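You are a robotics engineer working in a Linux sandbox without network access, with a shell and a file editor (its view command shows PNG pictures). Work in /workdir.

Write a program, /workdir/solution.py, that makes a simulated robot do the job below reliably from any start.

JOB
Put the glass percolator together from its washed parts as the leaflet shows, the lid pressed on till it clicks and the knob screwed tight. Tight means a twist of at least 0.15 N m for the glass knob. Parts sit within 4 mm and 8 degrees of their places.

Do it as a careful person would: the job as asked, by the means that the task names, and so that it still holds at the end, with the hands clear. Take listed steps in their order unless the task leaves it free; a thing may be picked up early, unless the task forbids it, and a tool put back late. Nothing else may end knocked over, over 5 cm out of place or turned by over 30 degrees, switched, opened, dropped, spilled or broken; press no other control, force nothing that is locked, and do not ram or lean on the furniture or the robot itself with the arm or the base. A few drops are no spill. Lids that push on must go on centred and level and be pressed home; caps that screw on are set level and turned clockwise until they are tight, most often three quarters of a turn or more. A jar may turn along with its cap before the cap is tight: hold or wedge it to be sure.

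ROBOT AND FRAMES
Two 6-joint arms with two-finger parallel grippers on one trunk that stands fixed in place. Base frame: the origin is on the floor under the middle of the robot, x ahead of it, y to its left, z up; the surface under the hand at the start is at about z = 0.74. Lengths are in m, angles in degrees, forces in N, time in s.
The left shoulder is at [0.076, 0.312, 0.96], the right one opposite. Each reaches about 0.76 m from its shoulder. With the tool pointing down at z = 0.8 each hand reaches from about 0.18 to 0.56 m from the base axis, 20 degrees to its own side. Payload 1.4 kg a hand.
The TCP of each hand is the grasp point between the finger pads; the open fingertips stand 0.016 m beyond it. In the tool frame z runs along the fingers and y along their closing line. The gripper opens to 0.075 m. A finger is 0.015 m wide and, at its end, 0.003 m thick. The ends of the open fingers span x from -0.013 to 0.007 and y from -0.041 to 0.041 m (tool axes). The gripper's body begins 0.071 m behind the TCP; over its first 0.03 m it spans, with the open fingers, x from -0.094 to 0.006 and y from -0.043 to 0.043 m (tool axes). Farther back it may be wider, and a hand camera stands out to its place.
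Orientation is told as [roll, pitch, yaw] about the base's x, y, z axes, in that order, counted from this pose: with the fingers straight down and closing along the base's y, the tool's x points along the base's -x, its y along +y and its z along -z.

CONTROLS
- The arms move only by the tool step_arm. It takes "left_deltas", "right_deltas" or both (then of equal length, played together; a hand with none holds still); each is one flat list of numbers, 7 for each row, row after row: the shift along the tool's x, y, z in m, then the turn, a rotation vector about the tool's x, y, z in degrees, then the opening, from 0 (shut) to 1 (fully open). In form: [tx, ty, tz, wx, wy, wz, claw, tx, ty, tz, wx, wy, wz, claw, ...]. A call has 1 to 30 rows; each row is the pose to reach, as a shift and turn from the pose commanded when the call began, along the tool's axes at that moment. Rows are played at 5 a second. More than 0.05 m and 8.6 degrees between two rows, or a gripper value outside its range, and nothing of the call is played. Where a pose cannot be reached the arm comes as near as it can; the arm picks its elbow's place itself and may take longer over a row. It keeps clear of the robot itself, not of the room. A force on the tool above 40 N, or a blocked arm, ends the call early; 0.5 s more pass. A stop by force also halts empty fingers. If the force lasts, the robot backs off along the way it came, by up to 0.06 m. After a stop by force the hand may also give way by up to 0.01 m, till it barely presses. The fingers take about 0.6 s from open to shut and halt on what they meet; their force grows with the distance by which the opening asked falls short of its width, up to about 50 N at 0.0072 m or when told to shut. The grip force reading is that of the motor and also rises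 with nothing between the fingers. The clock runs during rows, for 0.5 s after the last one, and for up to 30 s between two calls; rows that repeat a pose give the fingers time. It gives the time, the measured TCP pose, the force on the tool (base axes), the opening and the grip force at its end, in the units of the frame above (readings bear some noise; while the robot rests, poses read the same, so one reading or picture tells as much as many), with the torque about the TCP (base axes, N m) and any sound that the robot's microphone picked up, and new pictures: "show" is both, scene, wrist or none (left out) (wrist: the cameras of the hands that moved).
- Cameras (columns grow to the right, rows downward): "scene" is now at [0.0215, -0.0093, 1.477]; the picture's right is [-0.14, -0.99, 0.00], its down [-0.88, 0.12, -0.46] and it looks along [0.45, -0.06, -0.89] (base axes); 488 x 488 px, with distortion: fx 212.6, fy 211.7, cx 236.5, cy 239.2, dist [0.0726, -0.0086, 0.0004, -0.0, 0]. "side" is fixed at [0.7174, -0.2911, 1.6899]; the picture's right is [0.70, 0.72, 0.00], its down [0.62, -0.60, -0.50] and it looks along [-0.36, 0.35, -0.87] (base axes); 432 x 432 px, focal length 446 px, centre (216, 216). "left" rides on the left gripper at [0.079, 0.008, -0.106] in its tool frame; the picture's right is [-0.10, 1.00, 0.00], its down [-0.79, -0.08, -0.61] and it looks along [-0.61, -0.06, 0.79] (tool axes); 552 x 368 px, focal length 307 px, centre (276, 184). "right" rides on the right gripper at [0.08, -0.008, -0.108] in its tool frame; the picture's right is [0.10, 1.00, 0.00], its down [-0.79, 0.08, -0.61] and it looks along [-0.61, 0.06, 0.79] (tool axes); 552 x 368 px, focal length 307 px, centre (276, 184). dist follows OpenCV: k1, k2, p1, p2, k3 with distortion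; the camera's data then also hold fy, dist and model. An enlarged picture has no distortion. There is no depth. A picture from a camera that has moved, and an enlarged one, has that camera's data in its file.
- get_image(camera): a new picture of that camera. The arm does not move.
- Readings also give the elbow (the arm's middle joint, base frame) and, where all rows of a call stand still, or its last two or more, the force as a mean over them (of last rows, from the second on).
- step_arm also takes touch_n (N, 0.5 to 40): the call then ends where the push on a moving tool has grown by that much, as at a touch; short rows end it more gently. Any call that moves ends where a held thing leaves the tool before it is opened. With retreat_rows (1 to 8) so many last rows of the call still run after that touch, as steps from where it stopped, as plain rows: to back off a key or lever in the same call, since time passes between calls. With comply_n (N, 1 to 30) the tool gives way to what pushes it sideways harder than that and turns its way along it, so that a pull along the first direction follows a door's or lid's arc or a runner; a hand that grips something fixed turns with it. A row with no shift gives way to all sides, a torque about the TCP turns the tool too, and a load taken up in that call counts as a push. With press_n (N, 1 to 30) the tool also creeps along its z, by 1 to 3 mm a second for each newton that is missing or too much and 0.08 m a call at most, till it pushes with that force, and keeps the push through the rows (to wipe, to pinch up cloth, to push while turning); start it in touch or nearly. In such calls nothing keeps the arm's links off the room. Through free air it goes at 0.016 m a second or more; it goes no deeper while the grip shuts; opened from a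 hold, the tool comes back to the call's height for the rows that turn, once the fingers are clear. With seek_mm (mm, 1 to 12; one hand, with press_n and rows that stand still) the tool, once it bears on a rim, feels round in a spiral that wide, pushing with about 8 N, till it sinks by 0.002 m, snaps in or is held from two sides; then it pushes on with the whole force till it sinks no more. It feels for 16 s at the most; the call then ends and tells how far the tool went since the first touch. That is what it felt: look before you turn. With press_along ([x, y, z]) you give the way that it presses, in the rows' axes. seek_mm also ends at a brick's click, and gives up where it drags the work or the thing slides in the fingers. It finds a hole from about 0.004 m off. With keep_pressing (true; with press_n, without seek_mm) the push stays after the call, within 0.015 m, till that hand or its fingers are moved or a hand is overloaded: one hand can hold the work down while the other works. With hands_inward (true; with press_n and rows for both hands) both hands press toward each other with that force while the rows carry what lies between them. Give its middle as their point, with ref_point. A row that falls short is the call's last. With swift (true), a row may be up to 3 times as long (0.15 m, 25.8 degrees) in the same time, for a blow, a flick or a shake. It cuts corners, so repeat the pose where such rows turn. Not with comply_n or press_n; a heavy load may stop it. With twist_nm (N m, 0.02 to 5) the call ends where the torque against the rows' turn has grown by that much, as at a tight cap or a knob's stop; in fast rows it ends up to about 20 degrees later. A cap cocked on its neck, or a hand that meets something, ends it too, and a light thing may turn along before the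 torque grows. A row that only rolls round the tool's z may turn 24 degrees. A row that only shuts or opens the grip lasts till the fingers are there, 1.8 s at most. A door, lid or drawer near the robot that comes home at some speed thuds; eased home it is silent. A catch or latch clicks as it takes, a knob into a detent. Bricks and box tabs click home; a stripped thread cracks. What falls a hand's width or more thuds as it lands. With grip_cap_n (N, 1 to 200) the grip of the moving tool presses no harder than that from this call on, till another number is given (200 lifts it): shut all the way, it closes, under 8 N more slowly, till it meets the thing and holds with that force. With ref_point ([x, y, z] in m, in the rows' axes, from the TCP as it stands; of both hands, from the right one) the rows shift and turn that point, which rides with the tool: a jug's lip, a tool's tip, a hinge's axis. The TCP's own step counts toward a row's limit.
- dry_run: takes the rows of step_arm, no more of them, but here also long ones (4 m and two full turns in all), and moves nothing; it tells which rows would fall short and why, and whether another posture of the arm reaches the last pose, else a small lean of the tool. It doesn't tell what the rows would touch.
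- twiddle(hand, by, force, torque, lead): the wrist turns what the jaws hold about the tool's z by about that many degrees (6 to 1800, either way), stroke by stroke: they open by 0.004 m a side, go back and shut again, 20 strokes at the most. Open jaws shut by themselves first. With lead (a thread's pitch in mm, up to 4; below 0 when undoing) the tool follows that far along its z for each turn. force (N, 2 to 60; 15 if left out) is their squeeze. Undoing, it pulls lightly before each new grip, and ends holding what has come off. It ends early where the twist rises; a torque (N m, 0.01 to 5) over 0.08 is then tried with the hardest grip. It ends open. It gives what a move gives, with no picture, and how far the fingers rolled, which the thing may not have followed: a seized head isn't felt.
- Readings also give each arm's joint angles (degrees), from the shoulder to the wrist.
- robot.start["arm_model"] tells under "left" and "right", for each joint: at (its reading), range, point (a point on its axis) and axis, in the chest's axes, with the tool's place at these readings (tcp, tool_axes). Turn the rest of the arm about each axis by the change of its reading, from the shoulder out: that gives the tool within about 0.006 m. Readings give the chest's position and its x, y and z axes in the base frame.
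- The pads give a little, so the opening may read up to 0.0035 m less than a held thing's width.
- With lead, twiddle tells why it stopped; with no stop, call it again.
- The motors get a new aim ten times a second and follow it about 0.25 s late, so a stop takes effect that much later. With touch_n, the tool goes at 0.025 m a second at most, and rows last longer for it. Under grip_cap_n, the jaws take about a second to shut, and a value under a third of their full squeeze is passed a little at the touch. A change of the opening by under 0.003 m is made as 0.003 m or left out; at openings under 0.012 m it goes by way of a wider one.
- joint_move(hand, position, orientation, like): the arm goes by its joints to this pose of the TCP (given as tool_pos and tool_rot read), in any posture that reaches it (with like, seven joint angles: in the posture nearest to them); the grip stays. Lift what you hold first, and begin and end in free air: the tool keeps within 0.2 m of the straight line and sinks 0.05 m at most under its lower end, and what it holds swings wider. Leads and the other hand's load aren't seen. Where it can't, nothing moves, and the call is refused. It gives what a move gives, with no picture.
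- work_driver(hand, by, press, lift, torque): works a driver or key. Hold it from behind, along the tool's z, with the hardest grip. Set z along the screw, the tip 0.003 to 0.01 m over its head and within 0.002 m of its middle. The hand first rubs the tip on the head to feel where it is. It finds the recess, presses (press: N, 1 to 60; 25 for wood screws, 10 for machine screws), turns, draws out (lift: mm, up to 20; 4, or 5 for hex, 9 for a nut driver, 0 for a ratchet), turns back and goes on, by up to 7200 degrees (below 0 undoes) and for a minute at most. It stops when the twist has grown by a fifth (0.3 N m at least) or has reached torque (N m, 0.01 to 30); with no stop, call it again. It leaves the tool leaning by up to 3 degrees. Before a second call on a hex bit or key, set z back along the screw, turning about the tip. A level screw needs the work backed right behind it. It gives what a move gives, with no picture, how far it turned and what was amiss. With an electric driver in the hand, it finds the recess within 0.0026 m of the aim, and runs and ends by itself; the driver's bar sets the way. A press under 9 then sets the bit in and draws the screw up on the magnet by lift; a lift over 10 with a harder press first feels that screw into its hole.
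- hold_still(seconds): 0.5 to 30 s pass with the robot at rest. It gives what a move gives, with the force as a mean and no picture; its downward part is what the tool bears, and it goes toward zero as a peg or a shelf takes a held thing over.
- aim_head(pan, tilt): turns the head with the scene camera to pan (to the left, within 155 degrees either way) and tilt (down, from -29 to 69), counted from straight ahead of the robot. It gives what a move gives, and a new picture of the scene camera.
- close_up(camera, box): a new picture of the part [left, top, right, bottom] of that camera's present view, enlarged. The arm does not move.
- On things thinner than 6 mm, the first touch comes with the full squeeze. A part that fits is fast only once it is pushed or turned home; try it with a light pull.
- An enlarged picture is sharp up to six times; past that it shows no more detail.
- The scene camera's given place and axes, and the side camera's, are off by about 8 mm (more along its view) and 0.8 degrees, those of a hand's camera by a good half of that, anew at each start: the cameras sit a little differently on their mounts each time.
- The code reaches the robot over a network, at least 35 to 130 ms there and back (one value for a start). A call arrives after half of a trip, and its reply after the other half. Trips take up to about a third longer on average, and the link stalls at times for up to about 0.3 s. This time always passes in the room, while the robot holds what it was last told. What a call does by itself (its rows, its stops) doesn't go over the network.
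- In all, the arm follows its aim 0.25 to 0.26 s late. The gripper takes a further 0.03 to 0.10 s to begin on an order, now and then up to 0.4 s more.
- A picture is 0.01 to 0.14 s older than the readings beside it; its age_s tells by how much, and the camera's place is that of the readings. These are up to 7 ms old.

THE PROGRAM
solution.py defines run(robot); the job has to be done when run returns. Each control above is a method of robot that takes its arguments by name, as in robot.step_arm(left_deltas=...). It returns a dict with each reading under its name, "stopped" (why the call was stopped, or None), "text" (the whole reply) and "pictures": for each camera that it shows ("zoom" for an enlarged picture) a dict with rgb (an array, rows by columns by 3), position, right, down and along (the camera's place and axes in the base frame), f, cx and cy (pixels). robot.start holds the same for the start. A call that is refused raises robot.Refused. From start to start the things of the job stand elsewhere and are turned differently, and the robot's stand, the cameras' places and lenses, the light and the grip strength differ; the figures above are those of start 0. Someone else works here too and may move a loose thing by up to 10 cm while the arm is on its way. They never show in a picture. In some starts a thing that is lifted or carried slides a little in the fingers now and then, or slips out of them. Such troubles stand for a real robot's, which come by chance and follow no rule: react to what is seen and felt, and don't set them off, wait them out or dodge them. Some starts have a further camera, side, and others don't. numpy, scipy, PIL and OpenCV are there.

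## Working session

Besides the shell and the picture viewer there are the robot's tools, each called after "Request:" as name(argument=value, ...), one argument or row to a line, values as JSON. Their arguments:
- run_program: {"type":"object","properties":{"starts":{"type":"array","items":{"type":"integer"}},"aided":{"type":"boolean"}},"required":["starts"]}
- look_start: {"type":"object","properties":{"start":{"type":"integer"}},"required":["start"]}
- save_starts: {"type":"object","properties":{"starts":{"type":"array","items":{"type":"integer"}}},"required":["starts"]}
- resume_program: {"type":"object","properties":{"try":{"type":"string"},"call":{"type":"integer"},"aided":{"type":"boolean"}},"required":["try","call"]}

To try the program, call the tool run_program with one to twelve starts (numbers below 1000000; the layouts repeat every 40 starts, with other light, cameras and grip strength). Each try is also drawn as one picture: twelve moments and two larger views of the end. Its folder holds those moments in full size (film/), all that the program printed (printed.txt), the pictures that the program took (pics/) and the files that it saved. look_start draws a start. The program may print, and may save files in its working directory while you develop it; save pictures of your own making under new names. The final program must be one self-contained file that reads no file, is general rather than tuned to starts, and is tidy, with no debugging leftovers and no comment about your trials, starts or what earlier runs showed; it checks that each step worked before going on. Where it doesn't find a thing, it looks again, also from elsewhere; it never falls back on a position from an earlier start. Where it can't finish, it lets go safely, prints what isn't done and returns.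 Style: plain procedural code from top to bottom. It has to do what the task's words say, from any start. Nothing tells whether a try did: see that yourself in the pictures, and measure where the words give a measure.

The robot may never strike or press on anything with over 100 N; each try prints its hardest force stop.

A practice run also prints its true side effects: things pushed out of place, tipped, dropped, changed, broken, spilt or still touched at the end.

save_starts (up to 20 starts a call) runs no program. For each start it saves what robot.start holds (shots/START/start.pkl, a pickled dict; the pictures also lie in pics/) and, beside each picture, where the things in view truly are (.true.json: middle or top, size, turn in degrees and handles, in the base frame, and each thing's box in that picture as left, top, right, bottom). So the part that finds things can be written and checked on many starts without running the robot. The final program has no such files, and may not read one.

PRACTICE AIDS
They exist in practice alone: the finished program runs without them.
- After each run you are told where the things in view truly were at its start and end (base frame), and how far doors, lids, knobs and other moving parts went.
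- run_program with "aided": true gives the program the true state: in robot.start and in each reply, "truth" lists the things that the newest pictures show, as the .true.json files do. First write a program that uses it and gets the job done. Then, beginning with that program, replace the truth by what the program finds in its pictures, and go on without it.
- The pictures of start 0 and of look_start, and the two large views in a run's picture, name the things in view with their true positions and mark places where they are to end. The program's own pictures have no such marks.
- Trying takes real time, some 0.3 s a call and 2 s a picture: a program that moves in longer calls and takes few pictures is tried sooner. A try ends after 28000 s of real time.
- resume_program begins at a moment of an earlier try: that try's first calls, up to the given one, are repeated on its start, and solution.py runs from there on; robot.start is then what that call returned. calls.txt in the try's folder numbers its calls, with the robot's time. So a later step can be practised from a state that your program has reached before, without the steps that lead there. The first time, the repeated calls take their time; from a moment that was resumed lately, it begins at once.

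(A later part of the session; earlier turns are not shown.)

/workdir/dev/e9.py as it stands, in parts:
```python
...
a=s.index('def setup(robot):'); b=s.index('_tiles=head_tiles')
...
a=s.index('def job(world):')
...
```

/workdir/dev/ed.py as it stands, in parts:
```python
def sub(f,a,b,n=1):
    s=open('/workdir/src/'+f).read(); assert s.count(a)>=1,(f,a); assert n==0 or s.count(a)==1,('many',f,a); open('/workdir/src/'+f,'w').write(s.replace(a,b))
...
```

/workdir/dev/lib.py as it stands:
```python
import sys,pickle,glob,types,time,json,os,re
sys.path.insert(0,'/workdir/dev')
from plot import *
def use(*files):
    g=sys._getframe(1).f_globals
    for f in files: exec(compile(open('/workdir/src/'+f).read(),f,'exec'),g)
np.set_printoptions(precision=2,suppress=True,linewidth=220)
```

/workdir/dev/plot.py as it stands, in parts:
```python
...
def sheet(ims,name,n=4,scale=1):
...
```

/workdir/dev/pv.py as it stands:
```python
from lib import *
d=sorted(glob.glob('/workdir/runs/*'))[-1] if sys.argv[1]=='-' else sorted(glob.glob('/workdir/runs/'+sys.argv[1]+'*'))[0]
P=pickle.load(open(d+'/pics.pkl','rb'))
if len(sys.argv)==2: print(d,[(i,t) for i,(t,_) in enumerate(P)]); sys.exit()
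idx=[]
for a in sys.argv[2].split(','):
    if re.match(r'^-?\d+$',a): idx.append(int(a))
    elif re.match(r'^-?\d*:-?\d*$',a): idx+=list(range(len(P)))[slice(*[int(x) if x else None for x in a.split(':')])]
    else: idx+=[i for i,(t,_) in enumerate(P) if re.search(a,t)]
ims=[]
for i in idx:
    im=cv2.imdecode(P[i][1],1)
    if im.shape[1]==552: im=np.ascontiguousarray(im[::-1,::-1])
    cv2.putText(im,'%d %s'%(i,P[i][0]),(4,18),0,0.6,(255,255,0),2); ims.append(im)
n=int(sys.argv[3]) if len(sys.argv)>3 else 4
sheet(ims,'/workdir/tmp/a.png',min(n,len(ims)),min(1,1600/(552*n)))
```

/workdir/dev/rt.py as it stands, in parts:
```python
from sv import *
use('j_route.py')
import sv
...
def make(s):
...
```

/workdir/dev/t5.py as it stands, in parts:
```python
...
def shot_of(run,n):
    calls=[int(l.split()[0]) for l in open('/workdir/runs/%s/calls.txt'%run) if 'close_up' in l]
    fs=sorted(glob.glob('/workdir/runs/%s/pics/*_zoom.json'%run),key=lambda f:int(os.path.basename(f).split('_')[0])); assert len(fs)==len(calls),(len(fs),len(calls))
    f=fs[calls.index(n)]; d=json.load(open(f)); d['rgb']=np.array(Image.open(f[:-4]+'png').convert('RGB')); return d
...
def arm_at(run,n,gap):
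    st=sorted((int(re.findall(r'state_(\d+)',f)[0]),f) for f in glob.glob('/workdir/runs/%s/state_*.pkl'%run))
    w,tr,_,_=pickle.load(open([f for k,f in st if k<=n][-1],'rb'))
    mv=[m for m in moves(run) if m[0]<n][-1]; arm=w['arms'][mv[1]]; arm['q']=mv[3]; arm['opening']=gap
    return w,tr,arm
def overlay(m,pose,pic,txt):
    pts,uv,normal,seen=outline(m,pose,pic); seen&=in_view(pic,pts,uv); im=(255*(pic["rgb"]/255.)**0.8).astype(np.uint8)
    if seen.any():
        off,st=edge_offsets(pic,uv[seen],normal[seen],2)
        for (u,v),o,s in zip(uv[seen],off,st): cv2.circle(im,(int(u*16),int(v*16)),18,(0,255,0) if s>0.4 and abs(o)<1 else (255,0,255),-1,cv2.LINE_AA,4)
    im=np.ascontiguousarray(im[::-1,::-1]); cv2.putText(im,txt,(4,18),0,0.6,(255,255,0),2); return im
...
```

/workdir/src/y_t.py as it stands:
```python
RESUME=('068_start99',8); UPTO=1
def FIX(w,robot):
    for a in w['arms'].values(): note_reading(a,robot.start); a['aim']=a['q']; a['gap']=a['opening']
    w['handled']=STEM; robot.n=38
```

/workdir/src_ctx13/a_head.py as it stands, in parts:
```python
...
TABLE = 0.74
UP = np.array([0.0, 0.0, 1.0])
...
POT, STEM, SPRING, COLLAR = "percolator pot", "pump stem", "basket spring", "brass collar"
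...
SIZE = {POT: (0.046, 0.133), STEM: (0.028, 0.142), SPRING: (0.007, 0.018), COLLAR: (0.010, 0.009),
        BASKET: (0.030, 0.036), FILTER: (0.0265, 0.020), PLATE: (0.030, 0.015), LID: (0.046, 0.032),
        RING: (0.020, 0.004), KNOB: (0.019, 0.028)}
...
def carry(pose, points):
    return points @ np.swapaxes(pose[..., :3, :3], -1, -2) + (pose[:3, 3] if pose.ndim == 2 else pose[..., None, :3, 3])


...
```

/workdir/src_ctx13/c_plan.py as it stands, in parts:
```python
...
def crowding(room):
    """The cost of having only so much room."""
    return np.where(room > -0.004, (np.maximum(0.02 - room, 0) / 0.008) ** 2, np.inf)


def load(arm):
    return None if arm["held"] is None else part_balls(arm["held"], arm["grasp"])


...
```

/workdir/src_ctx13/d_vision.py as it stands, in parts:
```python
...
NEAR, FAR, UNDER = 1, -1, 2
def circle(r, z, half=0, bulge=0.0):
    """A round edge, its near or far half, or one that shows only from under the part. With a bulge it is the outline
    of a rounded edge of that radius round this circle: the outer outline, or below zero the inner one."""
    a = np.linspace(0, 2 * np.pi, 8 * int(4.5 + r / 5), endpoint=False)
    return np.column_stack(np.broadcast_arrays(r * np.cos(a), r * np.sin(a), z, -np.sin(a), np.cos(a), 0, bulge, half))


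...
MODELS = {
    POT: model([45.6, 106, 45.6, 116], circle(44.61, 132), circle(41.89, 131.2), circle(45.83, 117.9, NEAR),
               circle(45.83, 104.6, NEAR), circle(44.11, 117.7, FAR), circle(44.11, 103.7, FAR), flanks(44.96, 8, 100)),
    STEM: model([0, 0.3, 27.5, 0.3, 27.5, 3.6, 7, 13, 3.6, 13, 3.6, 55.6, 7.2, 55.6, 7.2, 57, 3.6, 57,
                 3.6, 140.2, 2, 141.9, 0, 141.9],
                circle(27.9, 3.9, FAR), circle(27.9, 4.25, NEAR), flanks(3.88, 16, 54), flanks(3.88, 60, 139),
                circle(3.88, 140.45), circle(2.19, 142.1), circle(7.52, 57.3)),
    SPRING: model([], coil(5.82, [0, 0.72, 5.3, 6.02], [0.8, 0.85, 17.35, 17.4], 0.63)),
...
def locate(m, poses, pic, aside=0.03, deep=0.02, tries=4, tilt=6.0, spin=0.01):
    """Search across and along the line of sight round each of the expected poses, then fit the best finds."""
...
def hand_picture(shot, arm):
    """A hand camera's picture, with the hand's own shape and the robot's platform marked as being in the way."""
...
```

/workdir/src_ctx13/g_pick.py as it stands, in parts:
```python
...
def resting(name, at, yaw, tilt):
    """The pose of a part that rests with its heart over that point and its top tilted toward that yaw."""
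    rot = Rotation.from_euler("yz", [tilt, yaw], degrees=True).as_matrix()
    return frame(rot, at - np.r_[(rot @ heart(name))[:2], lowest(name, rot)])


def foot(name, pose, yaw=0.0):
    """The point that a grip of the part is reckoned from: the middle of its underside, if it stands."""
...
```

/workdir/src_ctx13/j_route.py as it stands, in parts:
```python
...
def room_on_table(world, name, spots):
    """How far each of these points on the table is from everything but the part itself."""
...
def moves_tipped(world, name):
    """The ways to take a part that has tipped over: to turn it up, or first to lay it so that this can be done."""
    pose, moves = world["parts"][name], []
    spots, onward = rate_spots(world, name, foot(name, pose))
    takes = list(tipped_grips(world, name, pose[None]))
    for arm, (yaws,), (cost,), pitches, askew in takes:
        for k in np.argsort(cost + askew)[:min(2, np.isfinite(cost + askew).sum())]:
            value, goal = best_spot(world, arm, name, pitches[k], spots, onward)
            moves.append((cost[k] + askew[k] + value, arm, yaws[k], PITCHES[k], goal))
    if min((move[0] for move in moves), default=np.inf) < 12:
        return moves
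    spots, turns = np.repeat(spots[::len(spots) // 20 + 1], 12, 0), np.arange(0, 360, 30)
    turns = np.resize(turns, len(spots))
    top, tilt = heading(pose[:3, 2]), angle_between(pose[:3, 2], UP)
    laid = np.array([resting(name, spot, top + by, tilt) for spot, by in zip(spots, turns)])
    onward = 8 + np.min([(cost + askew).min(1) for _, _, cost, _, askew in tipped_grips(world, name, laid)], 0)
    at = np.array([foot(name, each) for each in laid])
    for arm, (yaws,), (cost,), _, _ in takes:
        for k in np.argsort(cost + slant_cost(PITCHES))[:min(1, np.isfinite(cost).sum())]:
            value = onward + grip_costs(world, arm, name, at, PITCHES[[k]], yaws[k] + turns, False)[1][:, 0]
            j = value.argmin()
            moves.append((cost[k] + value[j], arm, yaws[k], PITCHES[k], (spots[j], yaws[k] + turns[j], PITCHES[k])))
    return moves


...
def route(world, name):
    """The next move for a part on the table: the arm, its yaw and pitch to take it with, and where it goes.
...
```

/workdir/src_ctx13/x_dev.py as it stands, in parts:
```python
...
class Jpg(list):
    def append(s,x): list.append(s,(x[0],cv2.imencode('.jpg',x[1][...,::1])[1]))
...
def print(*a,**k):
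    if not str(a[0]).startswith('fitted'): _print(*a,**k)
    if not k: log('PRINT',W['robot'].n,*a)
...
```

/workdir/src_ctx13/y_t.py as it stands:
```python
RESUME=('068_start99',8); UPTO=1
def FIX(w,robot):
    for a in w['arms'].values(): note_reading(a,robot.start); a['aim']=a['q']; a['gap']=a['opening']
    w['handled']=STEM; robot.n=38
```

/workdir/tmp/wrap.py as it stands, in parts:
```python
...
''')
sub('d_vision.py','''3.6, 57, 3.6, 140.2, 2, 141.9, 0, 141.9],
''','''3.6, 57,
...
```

```bash
cd /workdir; cat dev/t5.py; ls runs/069_start99; python3 - <<'E'
import pickle
P=pickle.load(open('/workdir/runs/069_start99/pics.pkl','rb'))
print(type(P),len(P))
for i,p in enumerate(P[:45]):
    print(i, type(p), (p.keys() if isinstance(p,dict) else [type(x) for x in p]) if i==0 else '', p.get('label') if isinstance(p,dict) else p[0])
E
sed -n 1,146p src/x_dev.py
```

```text
from rt import *
from PIL import Image
import rt
def shot_of(run,n):
    calls=[int(l.split()[0]) for l in open('/workdir/runs/%s/calls.txt'%run) if 'close_up' in l]
    fs=sorted(glob.glob('/workdir/runs/%s/pics/*_zoom.json'%run),key=lambda f:int(os.path.basename(f).split('_')[0])); assert len(fs)==len(calls),(len(fs),len(calls))
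    f=fs[calls.index(n)]; d=json.load(open(f)); d['rgb']=np.array(Image.open(f[:-4]+'png').convert('RGB')); return d
def moves(run):
    out=[]
    for l in open('/workdir/runs/%s/moves.txt'%run):
        m=re.match(r'(\d+) (\w) (\S+) .* q \[(.*?)\]',l); out.append((int(m[1]),{'l':'left','r':'right'}[m[2]],m[3],np.array(m[4].split(),float)))
    return out
def arm_at(run,n,gap):
    st=sorted((int(re.findall(r'state_(\d+)',f)[0]),f) for f in glob.glob('/workdir/runs/%s/state_*.pkl'%run))
    w,tr,_,_=pickle.load(open([f for k,f in st if k<=n][-1],'rb'))
    mv=[m for m in moves(run) if m[0]<n][-1]; arm=w['arms'][mv[1]]; arm['q']=mv[3]; arm['opening']=gap
    return w,tr,arm
def overlay(m,pose,pic,txt):
    pts,uv,normal,seen=outline(m,pose,pic); seen&=in_view(pic,pts,uv); im=(255*(pic["rgb"]/255.)**0.8).astype(np.uint8)
    if seen.any():
        off,st=edge_offsets(pic,uv[seen],normal[seen],2)
        for (u,v),o,s in zip(uv[seen],off,st): cv2.circle(im,(int(u*16),int(v*16)),18,(0,255,0) if s>0.4 and abs(o)<1 else (255,0,255),-1,cv2.LINE_AA,4)
    im=np.ascontiguousarray(im[::-1,::-1]); cv2.putText(im,txt,(4,18),0,0.6,(255,255,0),2); return im
def rests(name,pic,at,aside=0.03):
    out=[]
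    for tilt in (0,*TIPPED[name][0]):
        yaws=range(0,180 if name==SPRING else 360,5 if name==STEM else 10)
        poses=[resting(name,at,yaw,tilt) for yaw in (yaws if tilt%180 else [0])]
        if name==SPRING: poses=[e for p in poses for e in spun(p,(0,90,180,270))]
        out.append((tilt,locate(MODELS[name],poses,pic,aside,0 if tilt%180 else 0.02,12 if tilt%180 else 4,spin=30 if name==SPRING else 0.01)))
    return out
if __name__=='__main__':
    ims=[]
    for n,rel in ((413,(93.8,-20.8)),(416,(93.8,-20.8)),(441,(95.8,-107.8)),(466,(-154.2,-406.8)),(469,(-154.2,-406.8)),(554,(-119.2,16.2))):
        run='064_start126'; w,tr,arm=arm_at(run,n,0.073); pic=hand_picture(shot_of(run,n),arm); at=np.r_[tpose(tr,POT)[:2,3]+np.array(rel)/1000,TABLE]
        for tilt,r in rests(KNOB,pic,at):
            print(n,tilt,'%.2f'%r[1],1000*(carry(r[0],heart(KNOB))-at),r[0][:3,2]); ims.append(overlay(MODELS[KNOB],r[0],pic,'%d %d %.2f'%(n,tilt,r[1])))
    sheet(ims,'/workdir/tmp/a.png',3,0.6)
again1.pkl
calls.txt
film
film.png
log.txt
moves.txt
pics
pics.pkl
printed.txt
solution.py
state_38.pkl
<class 'list'> 33
0 <class 'tuple'> [<class 'str'>, <class 'numpy.ndarray'>] pump stem 0.47
1 <class 'tuple'>  tipped pump stem 0.40
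2 <class 'tuple'>  tipped pump stem 0.36
3 <class 'tuple'>  pump stem 0.24
4 <class 'tuple'>  pump stem 0.29
5 <class 'tuple'>  pump stem 0.38
6 <class 'tuple'>  pump stem 0.42
7 <class 'tuple'>  pump stem 0.45
8 <class 'tuple'>  picked pump stem
9 <class 'tuple'>  down pump stem
10 <class 'tuple'>  pump stem 0.49
11 <class 'tuple'>  tipped pump stem 0.48
12 <class 'tuple'>  tipped pump stem 0.53
13 <class 'tuple'>  pump stem 0.52
14 <class 'tuple'>  pump stem 0.51
15 <class 'tuple'>  pump stem 0.54
16 <class 'tuple'>  picked pump stem
17 <class 'tuple'>  down pump stem
18 <class 'tuple'>  pump stem 0.59
19 <class 'tuple'>  pump stem 0.64
20 <class 'tuple'>  pump stem 0.61
21 <class 'tuple'>  pump stem 0.56
22 <class 'tuple'>  picked pump stem
23 <class 'tuple'>  pump stem 0.53
24 <class 'tuple'>  percolator pot 0.70
25 <class 'tuple'>  pump stem 0.60
26 <class 'tuple'>  percolator pot 0.66
27 <class 'tuple'>  percolator pot 0.67
28 <class 'tuple'>  entered pump stem
29 <class 'tuple'>  lowered pump stem
30 <class 'tuple'>  released pump stem
31 <class 'tuple'>  percolator pot 0.66
32 <class 'tuple'>  in pump stem 0.45


import pickle, time
LOGF=open('log.txt','w')
def log(*a): print(*a,file=LOGF,flush=True)
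class Jpg(list):
    def append(s,x): list.append(s,(x[0],cv2.imencode('.jpg',x[1][...,::1])[1]))
PICS=Jpg(); TR={}; T0=time.time(); W={}
np.set_printoptions(precision=2,suppress=True,linewidth=200)
def truth(cam='scene'):
    r=W['robot'].get_image(camera=cam)
    for t in r.get('truth',[]):
        o=TR.get(t['name'])
        if o and t['name']!=W.get('name') and t['name'] not in W['world']['stack'] and np.linalg.norm(np.subtract(o['centre'],t['centre']))>0.004: log('  MOVED',W['robot'].n,t['name'],o['centre'],t['centre'],o['yaw'],t['yaw'],t['tilt'])
        TR[t['name']]=t
    return r
def tpose(n):
    t=TR[n]; c=np.array(t['centre']); c[2]=t['foot_top_z'][0]
    if n==POT: c-=0.0118*level(t['yaw'])
    return frame(turn(UP*np.radians(t['yaw'])),c)
def note(what,name,**kw):
    s=' '.join('%s=%s'%(k,np.round(1.0*v,2)) for k,v in kw.items())
    if what not in('line','route','stroke') and (what!='twist' or kw['extra']>0.06 or kw['by']<13):
        arm=W['arm']; r=truth(arm['hand']); PICS.append((what+' '+name,r['pictures'][arm['hand']]['rgb']))
        if name in TR:
            t=TR[name]; s+=' true-pot %s z %.0f tilt %s'%(1000*(tpose(name)-tpose(POT))[:2,3],1000*(t['foot_top_z'][0]-TABLE),t['tilt'])
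        if arm['held']:
            h=tool_pose(arm)@arm['grasp']; s+=' | bel %s'%(1000*(h-W['world']['parts'][POT])[:3,3])
        s+=' F %s'%arm['force'].round(0)
        if name==KNOB and KNOB in TR: s+=' yaws %s'%[TR[n]['yaw'] for n in (KNOB,LID,POT)]
        if what=='twist': PICS.pop()
    elif what=='twist': return
    log(' ',W['robot'].n,what,name.split()[1],s)
def overlay(m,pose,pic):
    pts,uv,normal,seen=outline(m,pose,pic); seen&=in_view(pic,pts,uv); im=(255*(pic["rgb"]/255.)**0.8).astype(np.uint8)
    if seen.any():
        off,st=edge_offsets(pic,uv[seen],normal[seen],2)
        for (u,v),o,s in zip(uv[seen],off,st): cv2.circle(im,(int(u*16),int(v*16)),18,(0,255,0) if s>0.4 and abs(o)<1 else (255,0,255),-1,cv2.LINE_AA,4)
    return im
_snap=snap
def snap(arm,*a):
    W['pic']=_snap(arm,*a); return W['pic']
_look=look
def look(arm,name,pose,aside,solids=()):
    r=_look(arm,name,pose,aside,solids); PICS.append(('%s %.2f'%(name,r[1]),overlay(MODELS[name],r[0],W['pic'])))
    if VERB: log('   look',name,'s%.2f'%r[1],'d',1000*carry(r[0]-pose,MODELS[name]['at'].mean(0)),'tilt',np.degrees(r[0][:2,2]))
    return r
_ss=see_stacked
def see_stacked(world,arm,name,*a):
    s=_ss(world,arm,name,*a); p=world['stack'][name]; PICS.append(('in %s %.2f'%(name,s),overlay(MODELS[name],world['parts'][POT]@p,W['pic'])))
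    if VERB: log('   stacked',name,'s%.2f'%s,'top',1000*world['parts'][POT][:3,:3]@carry(p,UP*SIZE[name][1]),'z %.1f'%(p[2,3]*1000),'tilt',np.degrees(p[:2,2]))
    return s
_nw=new_world
def new_world(robot):
    if RESUME: return restore(robot)
    W['robot']=robot; world=_nw(robot); W['world']=world; W['arm']=world['arms']['left']
    for t in robot.start.get('truth',[]): TR[t['name']]=t
    return world
_fm=find_mount
def find_mount(arm):
    if not RESUME: log('mount',round(_fm(arm),2))
_tiles=head_tiles
def head_tiles(robot):
    t=_tiles(robot); truth(); W['ns']=W.get('ns',0)+1
    pickle.dump(([{k:p[k] for k in ('rgb','camera','f','centre','free')} for p in t],dict(TR)),open('tiles.pkl' if W['ns']==1 and not RESUME else 'again%d.pkl'%W['ns'],'wb')); return t
_fa=from_above
def from_above(tiles,table=None):
    p=_fa(tiles,table)
    if table is not None:
        W['nh']=W.get('nh',0)+1; pickle.dump(([{k:p[k] for k in ('rgb','camera','f','centre','free')} for p in tiles],dict(TR),table),open('hand%d.pkl'%W['nh'],'wb')); log('  hand view',W['robot'].n,p['camera'][:3,3])
    return p
_lt=look_tipped
def look_tipped(arm,name,at,aside):
    r=_lt(arm,name,at,aside); PICS.append(('tipped %s %.2f'%(name,r[1]),overlay(MODELS[name],r[0],W['pic']))); log('  tipped',name,'s%.2f'%r[1],'at',r[0][:3,3]*1000,'axis',r[0][:3,2]); return r
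_ls=look_swung
def look_swung(arm,name):
    r=_ls(arm,name); PICS.append(('swung %s %.2f'%(name,r[1]),overlay(MODELS[name],r[0],W['pic']))); log('  swung',name,'s%.2f'%r[1],'axis',r[0][:3,2]); return r
_survey=survey
def survey(world):
    _survey(world); log('survey',{n.split()[1]:(1000*(p-tpose(n))[:3,3]).round().tolist() for n,p in world['parts'].items() if n in TR})
_travel=travel
def travel(world,arm,*a):
    if 'park' not in [f.name for f in __import__('traceback').extract_stack()]: W['arm']=arm
    _travel(world,arm,*a)
_pick=pick
def pick(world,arm,name,*a):
    r=_pick(world,arm,name,*a)
    if r: note('picked',name,grasp=arm['grasp'][:3,3]*1000,open=arm['opening']*1000,pitch=held_pitch(arm),roll=np.degrees(arm['grasp'][1,2]))
    return r
_back=back_off
def back_off(world):
    if world['parts'] and world['stale']: note('trouble',W['name'])
    _back(world)
class Count:
    def __init__(s,r): s.r=r; s.n=0; s.start=r.start; s.Refused=r.Refused
    def __getattr__(s,k):
        f=getattr(s.r,k)
        def g(**kw):
            s.n+=1; out=f(**kw)
            if k!='close_up' and k!='get_image' and (out.get('stopped') or re.search('click|thud|crack|sound|hear|reach',out['text'])): log('  !!',s.n,out.get('stopped'),re.findall('.*(?:click|thud|crack|sound|hear|reach).*',out['text']))
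            return out
        return g
import re, traceback
MOVES=open('moves.txt','w')
_send=send
def send(arm,aims,gap=None,**o):
    try: _send(arm,aims,gap,**o)
    finally:
        a=np.array(aims); st=[f.name for f in traceback.extract_stack()][-5:-1]
        MOVES.write('%d %s %s n%d aim %s q %s tcp %s F %s sag %s\n'%(W['robot'].n,arm['hand'][0],'>'.join(st),len(a),a[max(0,len(a)-2)],arm['q'],(1000*tool_pose(arm)[:3,3]).round(1),arm['force'].round(0),arm['sag'])); MOVES.flush()
def save(tag):
    w=W['world']; w['robot']=None
    for a in w['arms'].values(): a['robot']=None; a['reply']={k:v for k,v in a['reply'].items() if k!='pictures'}
    pickle.dump((w,TR,W.get('arm',{}).get('hand'),W.get('yaw')),open('state_%d.pkl'%W['robot'].n,'wb')); log('STATE',W['robot'].n,tag)
    for a in w['arms'].values(): a['robot']=W['robot']
    w['robot']=W['robot']
def restore(robot):
    import glob
    w,tr,hand,yaw=pickle.load(open(sorted(glob.glob('/workdir/runs/%s*/state_%d.pkl'%RESUME))[0],'rb')); TR.update(tr); robot.n=RESUME[1]
    w['robot']=robot; W.update(robot=robot,world=w,arm=w['arms'].get(hand,{}),yaw=yaw)
    w.setdefault('failed',[]); w.setdefault('handled',None); w.setdefault('over pot',None); w.setdefault('stale',False)
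    for a in w['arms'].values(): a['robot']=robot; a.setdefault('adrift',False); a.setdefault('slipped',False); a.setdefault('idle',[]); a.setdefault('stiff',[])
    for h,a in w['arms'].items():
        if 'at first' not in a:
            b=dict(a,error=np.zeros(11),drift=np.eye(4)); b['error'][7]=-1.0; b['doubt']=np.diag(np.square([0.7, 0.3, 0.3, 2.0, 1.3, 2.0, 0.25, 0.5, 25, 25, 15]))
            at = np.r_[b["base"][:2] * 0.7 + [0.36, 0], 0.8]; e = error_effect(b, inverse(b, frame(attitude(0, -20), at))[0], at)[:3]
            correct(b, e, [0, 0, -3.7] - e @ b["error"], np.diag(np.square([16, 16, 4]))); a['at first']=b['error'],b['doubt']
    if FIX: FIX(w,robot)
    return w
_print=print
def print(*a,**k):
    if not str(a[0]).startswith('fitted'): _print(*a,**k)
    if not k: log('PRINT',W['robot'].n,*a)
_fs=finish_step
def finish_step(world,name):
    if name in world['stack'] and name!=KNOB: return
    if ORDER.index(name)>=UPTO: raise Trouble('upto')
    W['name']=name; save(name); _fs(world,name)
_run=run
def run(robot):
    try:
        _run(Count(robot)); truth(); print('END %.0fs'%(time.time()-T0),[(n.split()[1],round(1000*(TR[n]['foot_top_z'][0]-TABLE)),TR[n]['tilt']) for n in ORDER if n in TR])
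    finally:
        for a in W['world']['arms'].values(): log(a['hand'],'err',a['error'],'kick',a['kick'].ravel())
        pickle.dump(list(PICS),open('pics.pkl','wb')); log('peak MB',__import__('resource').getrusage(0).ru_maxrss//1024)
UPTO=9; VERB=True; RESUME=None; FIX=None
```

```bash
cd /workdir; python3 dev/pv.py 069_start99 0,1,3,4,5,6,7,8,12 3
```

```text
(no output)
```

View /workdir/tmp/a.png

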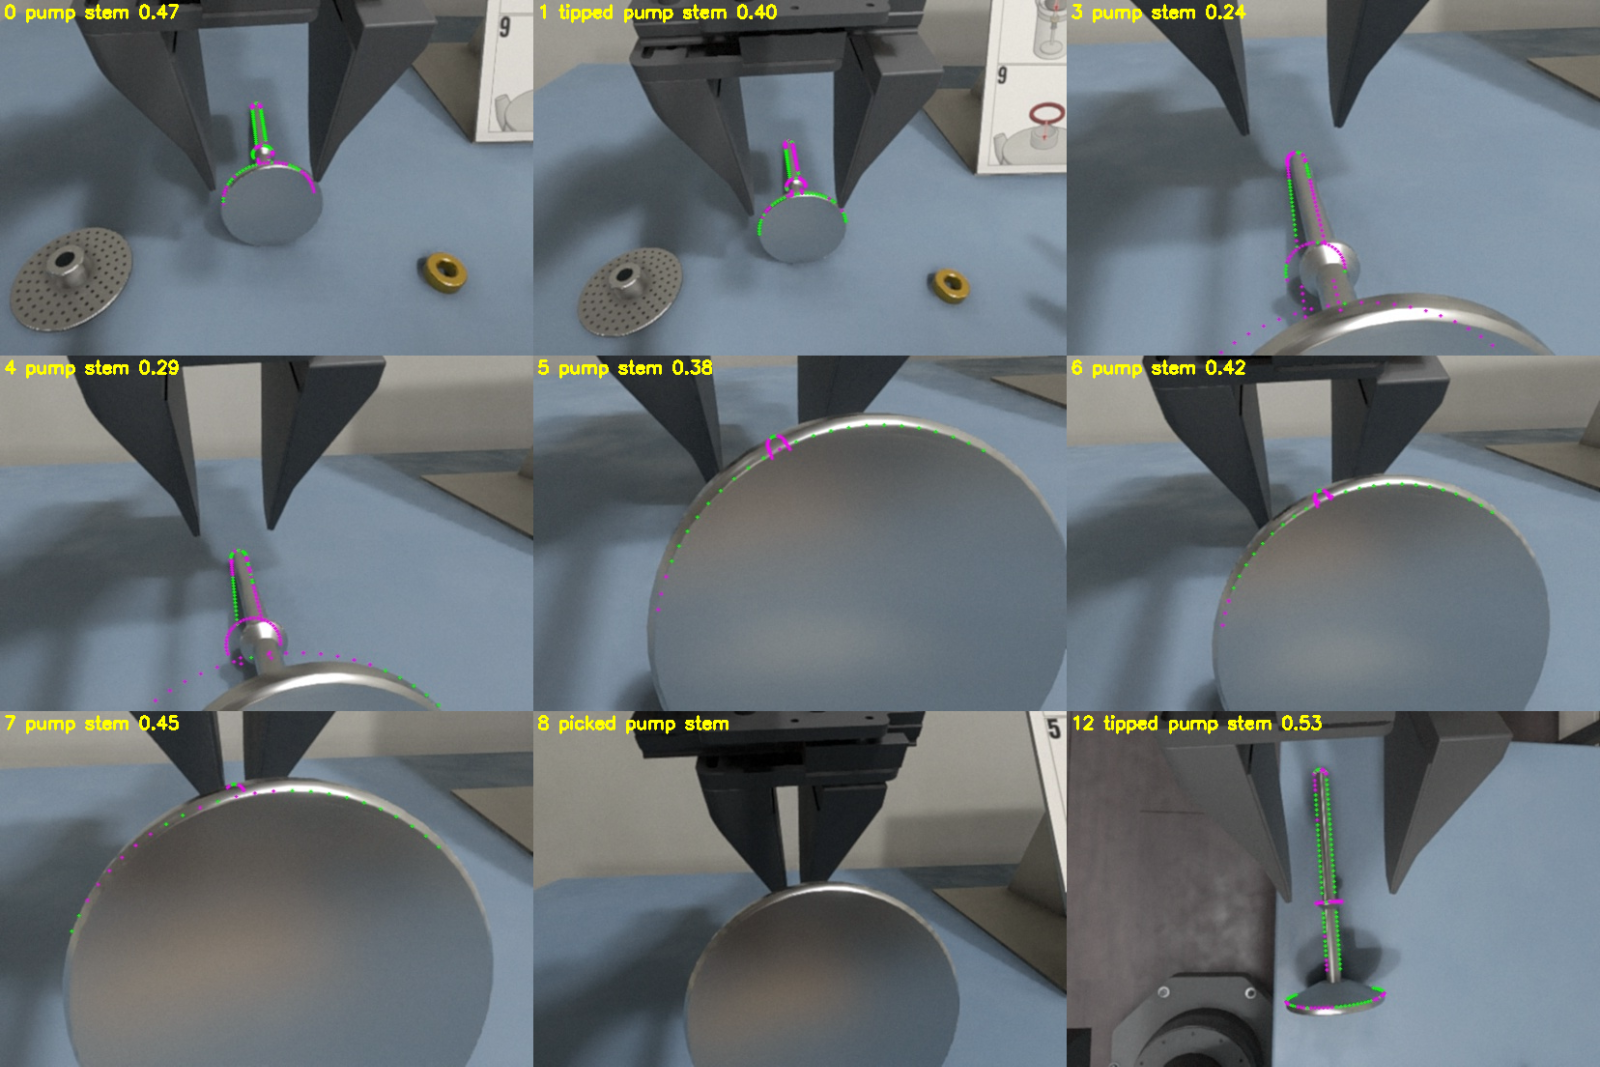

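```bash
cd /workdir/dev; python3 - <<'E'
from ed import *
sub('d_vision.py',"circle(3.88, 140.45), circle(2.19, 142.1), circle(7.52, 57.3)),","circle(3.88, 140.45), circle(2.19, 142.1), circle(7.52, 57.3), circle(27.7, 0.2, UNDER)),")
sub('j_route.py',"""    at = np.array([foot(name, each) for each in laid])
""","""    at = np.array([foot(name, each) for each in laid])
    for end in (at, carry(laid, SIZE[name][1] * UP[None])[:, 0]):
        # The whole length of the part has to lie on free table.
        end = end * [1, 1, 0] + UP * TABLE
        beyond = np.linalg.norm(end[:, None] - world["spots"], axis=2).min(1)
        onward += crowding(np.minimum(room_on_table(world, name, end) - 0.01, 0.05 - beyond))
""")
E
cd ..; echo > src/y_t.py; dev/b.sh x_dev.py y_t.py; cat dev/rt.py | head -30; grep -n close_up runs/069_start99/calls.txt | head -30 | cut -c1-100
```

```text
from sv import *
use('j_route.py')
import sv
def note(*a,**k): global LAST; LAST=k
class R: pass
def make(s):
    r=R(); r.start=pickle.load(open('/workdir/shots/%d/start.pkl'%s,'rb')); T={}
    for f in glob.glob('/workdir/shots/%d/pics/*.true.json'%s):
        for t in json.load(open(f))['things']: T[t['name']]=t
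    arms={h:new_arm(r,h) for h in HANDS}
    for h,o in zip(HANDS,HANDS[::-1]): arms[h]['other']=arms[o]; ready_arm(arms[h])
    if s in logs(): w=world_of(s)[0]
    else: w={'stack':{},'boxes':[],'spots':np.array([[x, y, TABLE] for x in np.arange(0.3, 0.55, 0.03) for y in np.arange(-0.48, 0.5, 0.03)])}
    w['arms']=arms; w['margin']=0.016; w['failed']=[]; w['rough']=set(); w['not at']=[]; w['parts']={n:tpose(T,n) for n in SIZE}; w['board']=tpose(T,'draining board')
    if T[SPRING]['tilt']>45: w['parts'][SPRING]=resting(SPRING,np.r_[T[SPRING]['centre'][:2],TABLE],{22:35,26:135}[s],90)
    return w
if __name__=='__main__':
  if len(sys.argv)==1: print({n:[round(release_height(n,p),3) for p in PLACE_PITCHES] for n in ORDER[:6]})
  for s in (list(map(int,sys.argv[1:])) or range(28)):
    w=make(s); out=[]; t=time.time()
    for n in ORDER:
        o=n.split()[1][:3]+':'
        for k in range(4):
            try:
                mv=route(w,n)
                if mv is None:
                    arm,rot,tip,sh=drag_plan(w,n); o+='DRAG%s %s>'%({k:np.round(v*1.0,3) for k,v in LAST.items()},tip*1000); w['parts'][n]=shifted(w['parts'][n],sh); continue
                arm,yaw,pitch,goal=mv
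            except Trouble as e: o+='FAIL'; break
            o+='%s%d(%.0f)'%(arm['hand'][0],pitch,LAST['cost'])
2:2 1.4 s close_up
4:4 2.9 s close_up
6:6 4.6 s close_up
8:8 6.2 s close_up
12:12 19.4 s close_up
13:13 19.5 s close_up
14:14 19.6 s close_up
15:15 19.7 s close_up
16:16 19.7 s close_up
17:17 19.8 s close_up
18:18 19.9 s close_up
19:19 20.0 s close_up
22:22 33.7 s close_up
25:25 37.9 s close_up
30:30 44.0 s close_up
43:43 65.6 s close_up
44:44 65.6 s close_up
45:45 65.7 s close_up
46:46 65.8 s close_up
47:47 65.9 s close_up
48:48 65.9 s close_up
49:49 66.0 s close_up
50:50 66.1 s close_up
54:54 84.0 s close_up
55:55 84.3 s close_up
56:56 85.2 s close_up
59:59 90.7 s close_up
60:60 90.9 s close_up
65:65 97.7 s close_up
66:66 97.9 s close_up
```

```bash
cd /workdir/dev; cat > t10.py <<'E'
from t5 import *
run='069_start99'; ims=[]
w,tr,arm=arm_at(run,54,0.043)
pose=resting(STEM,np.array([0.592,0.238,TABLE]),6,100)
for n,gap in ((54,0.043),(55,0.043),(59,0.043),(65,0.028)):
    w,tr,arm=arm_at(run,n,gap); pic=hand_picture(shot_of(run,n),arm)
    r=locate(MODELS[STEM],[pose],pic,0.02 if n==54 else 0.006,0.02 if n==54 else 0.006); pose=r[0]
    print(n,'%.2f'%r[1],r[0][:3,3]*1000,r[0][:3,2]); ims.append(overlay(MODELS[STEM],r[0],pic,'%d %.2f'%(n,r[1])))
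sheet(ims,'/workdir/tmp/a.png',2,0.7)
import time
for s in (3,19):
  w=make(s)
  for at in ([0.55,0.24],[0.3,-0.3],[0.45,0.0]):
    for yaw in (0,90,180,270):
        w['parts'][STEM]=resting(STEM,np.r_[at,TABLE],yaw,100); t=time.time()
        try: mv=route(w,STEM)
        except Trouble as e: mv=None
        print(s,at,yaw,None if mv is None else (mv[0]['hand'],round(mv[1]),mv[2],np.round(np.r_[mv[3][0][:2],mv[3][1:]],2),round(rt.LAST['cost'],1)),'%.1fs'%(time.time()-t))
E
python3 t10.py
```

```text
Traceback (most recent call last):
  File "/workdir/dev/t10.py", line 6, in <module>
    w,tr,arm=arm_at(run,n,gap); pic=hand_picture(shot_of(run,n),arm)
                                                 ~~~~~~~^^^^^^^
  File "/workdir/dev/t5.py", line 6, in shot_of
    fs=sorted(glob.glob('/workdir/runs/%s/pics/*_zoom.json'%run),key=lambda f:int(os.path.basename(f).split('_')[0])); assert len(fs)==len(calls),(len(fs),len(calls))
                                                                                                                              ^^^^^^^^^^^^^^^^^^^
AssertionError: (33, 48)
```

View /workdir/tmp/a.png

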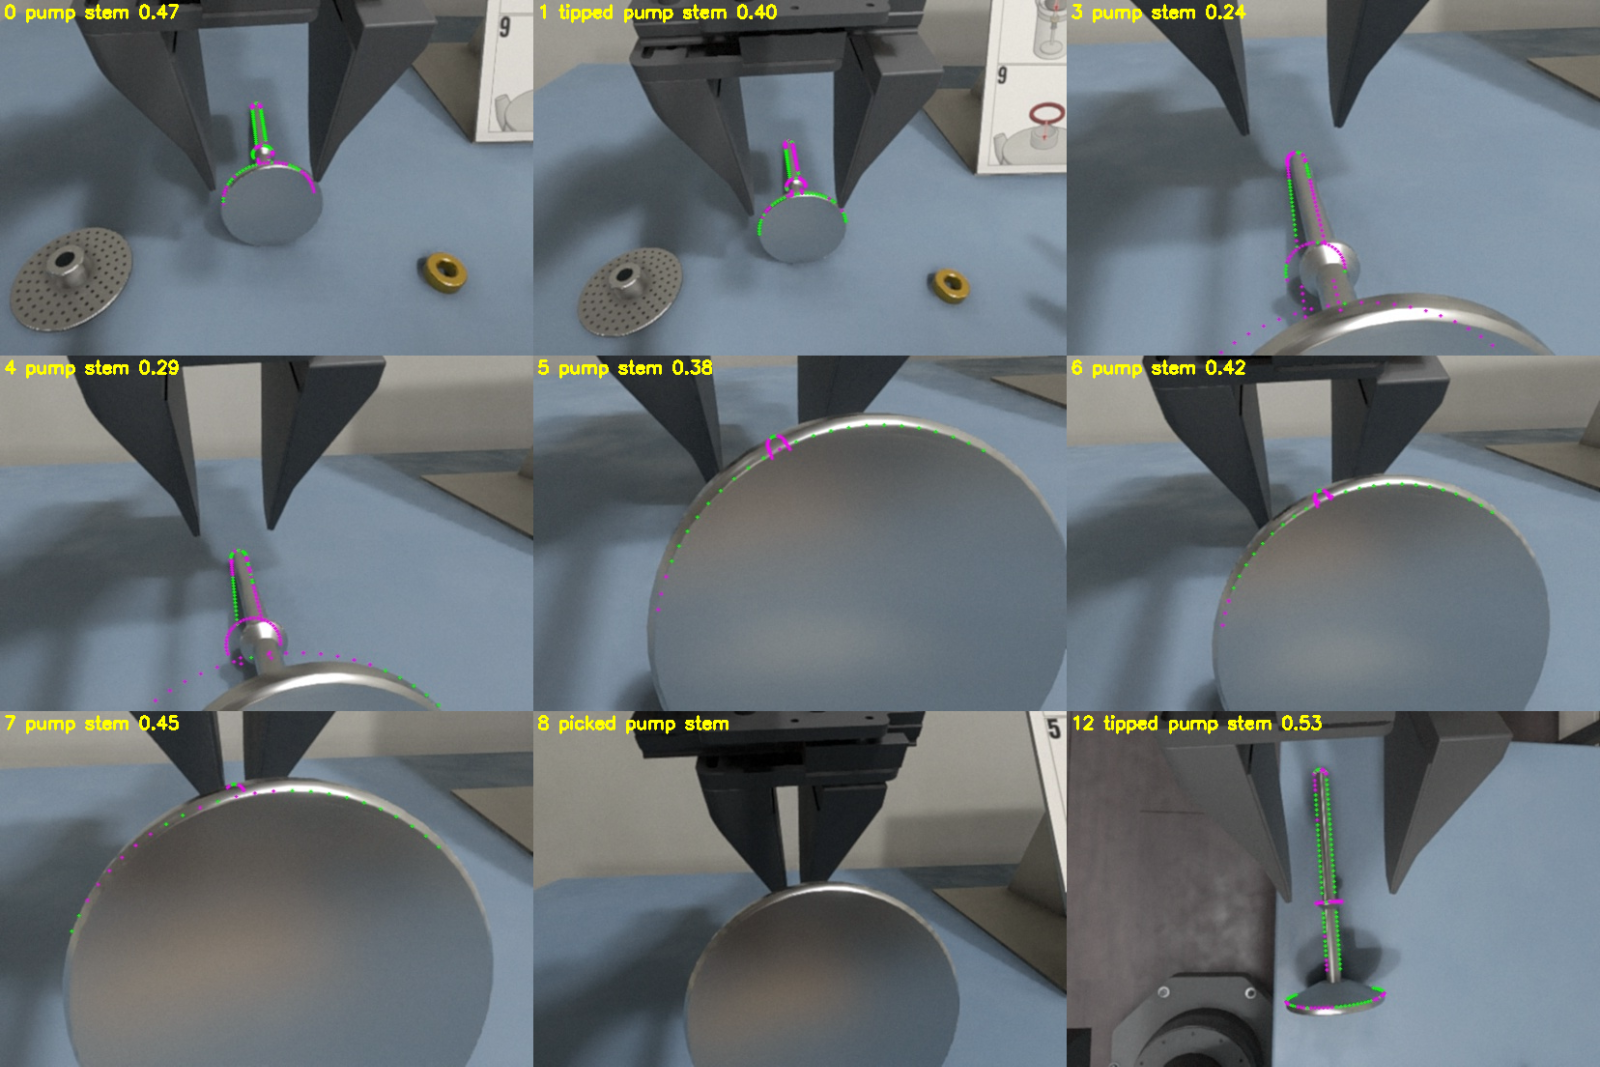

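```bash
cd /workdir/dev; sed -i "s/; assert len(fs)==len(calls),(len(fs),len(calls))/; calls=calls[len(calls)-len(fs):]/" t5.py; python3 t10.py
```

```text
54 0.51 [576.6  236.83 767.83] [ 0.98  0.1  -0.17]
55 0.48 [577.64 236.84 765.2 ] [ 0.98  0.11 -0.14]
59 0.53 [575.17 231.24 769.4 ] [ 0.98  0.11 -0.15]
65 0.54 [576.14 231.02 769.89] [ 0.98  0.11 -0.15]
3 [0.55, 0.24] 0 ('left', 0, np.float64(-28.0), array([  0.31,   0.18, 300.  , -28.  ]), np.float64(12.4)) 3.9s
3 [0.55, 0.24] 90 ('left', 270, np.float64(-22.0), array([  0.58,   0.33, 360.  , -22.  ]), np.float64(12.4)) 3.8s
3 [0.55, 0.24] 180 ('left', 360, np.float64(-46.0), array([ 0.37,  0.09, 55.89, 36.  ]), np.float64(4.4)) 2.5s
3 [0.55, 0.24] 270 ('left', 90, np.float64(0.0), array([  0.58,   0.33, 360.  ,   0.  ]), np.float64(12.6)) 4.0s
3 [0.3, -0.3] 0 ('right', 0, np.float64(-22.0), array([  0.28,  -0.24, 330.  , -22.  ]), np.float64(11.8)) 3.9s
3 [0.3, -0.3] 90 ('right', 90, np.float64(-22.0), array([  0.28,  -0.24, 330.  , -22.  ]), np.float64(12.7)) 3.8s
3 [0.3, -0.3] 180 ('right', 360, np.float64(20.0), array([  0.46,  -0.33, 690.  ,  20.  ]), np.float64(11.9)) 3.8s
3 [0.3, -0.3] 270 ('right', -90, np.float64(36.0), array([  0.4 ,  -0.36, -10.01, -46.  ]), np.float64(3.9)) 2.8s
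3 [0.45, 0.0] 0 ('right', 0, np.float64(-28.0), array([  0.28,  -0.24, 330.  , -28.  ]), np.float64(12.2)) 3.9s
3 [0.45, 0.0] 90 ('left', 270, np.float64(-46.0), array([ 0.4 ,  0.06, 54.78, 36.  ]), np.float64(11.2)) 2.6s
3 [0.45, 0.0] 180 ('left', 360, np.float64(0.0), array([  0.58,   0.33, 360.  ,   0.  ]), np.float64(12.5)) 3.8s
3 [0.45, 0.0] 270 ('right', 90, np.float64(-46.0), array([  0.31,  -0.21, -40.2 ,  36.  ]), np.float64(8.8)) 2.6s
19 [0.55, 0.24] 0 ('left', 0, np.float64(-28.0), array([  0.28,   0.03, 270.  , -28.  ]), np.float64(12.2)) 3.2s
19 [0.55, 0.24] 90 None 3.1s
19 [0.55, 0.24] 180 ('left', 360, np.float64(-46.0), array([  0.31,   0.36, -46.46,  36.  ]), np.float64(8.7)) 1.8s
19 [0.55, 0.24] 270 ('left', 90, np.float64(0.0), array([  0.49,   0.45, 360.  ,   0.  ]), np.float64(15.4)) 3.3s
19 [0.3, -0.3] 0 None 3.1s
19 [0.3, -0.3] 90 ('left', 270, np.float64(-46.0), array([ 0.28,  0.06, 27.52, 36.  ]), np.float64(5.0)) 2.1s
19 [0.3, -0.3] 180 ('right', 360, np.float64(10.0), array([  0.28,   0.03, 450.  ,  10.  ]), np.float64(13.9)) 3.2s
19 [0.3, -0.3] 270 ('right', -90, np.float64(36.0), array([  0.37,  -0.12,  30.18, -46.  ]), np.float64(10.1)) 1.8s
19 [0.45, 0.0] 0 None 3.0s
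19 [0.45, 0.0] 90 ('left', 90, np.float64(36.0), array([  0.46,   0.12, -24.21, -46.  ]), np.float64(5.5)) 2.1s
19 [0.45, 0.0] 180 ('right', 360, np.float64(-46.0), array([  0.28,  -0.15, -25.67,  36.  ]), np.float64(8.3)) 1.9s
19 [0.45, 0.0] 270 ('right', 90, np.float64(-46.0), array([  0.31,  -0.18, -34.31,  36.  ]), np.float64(11.1)) 1.8s
```

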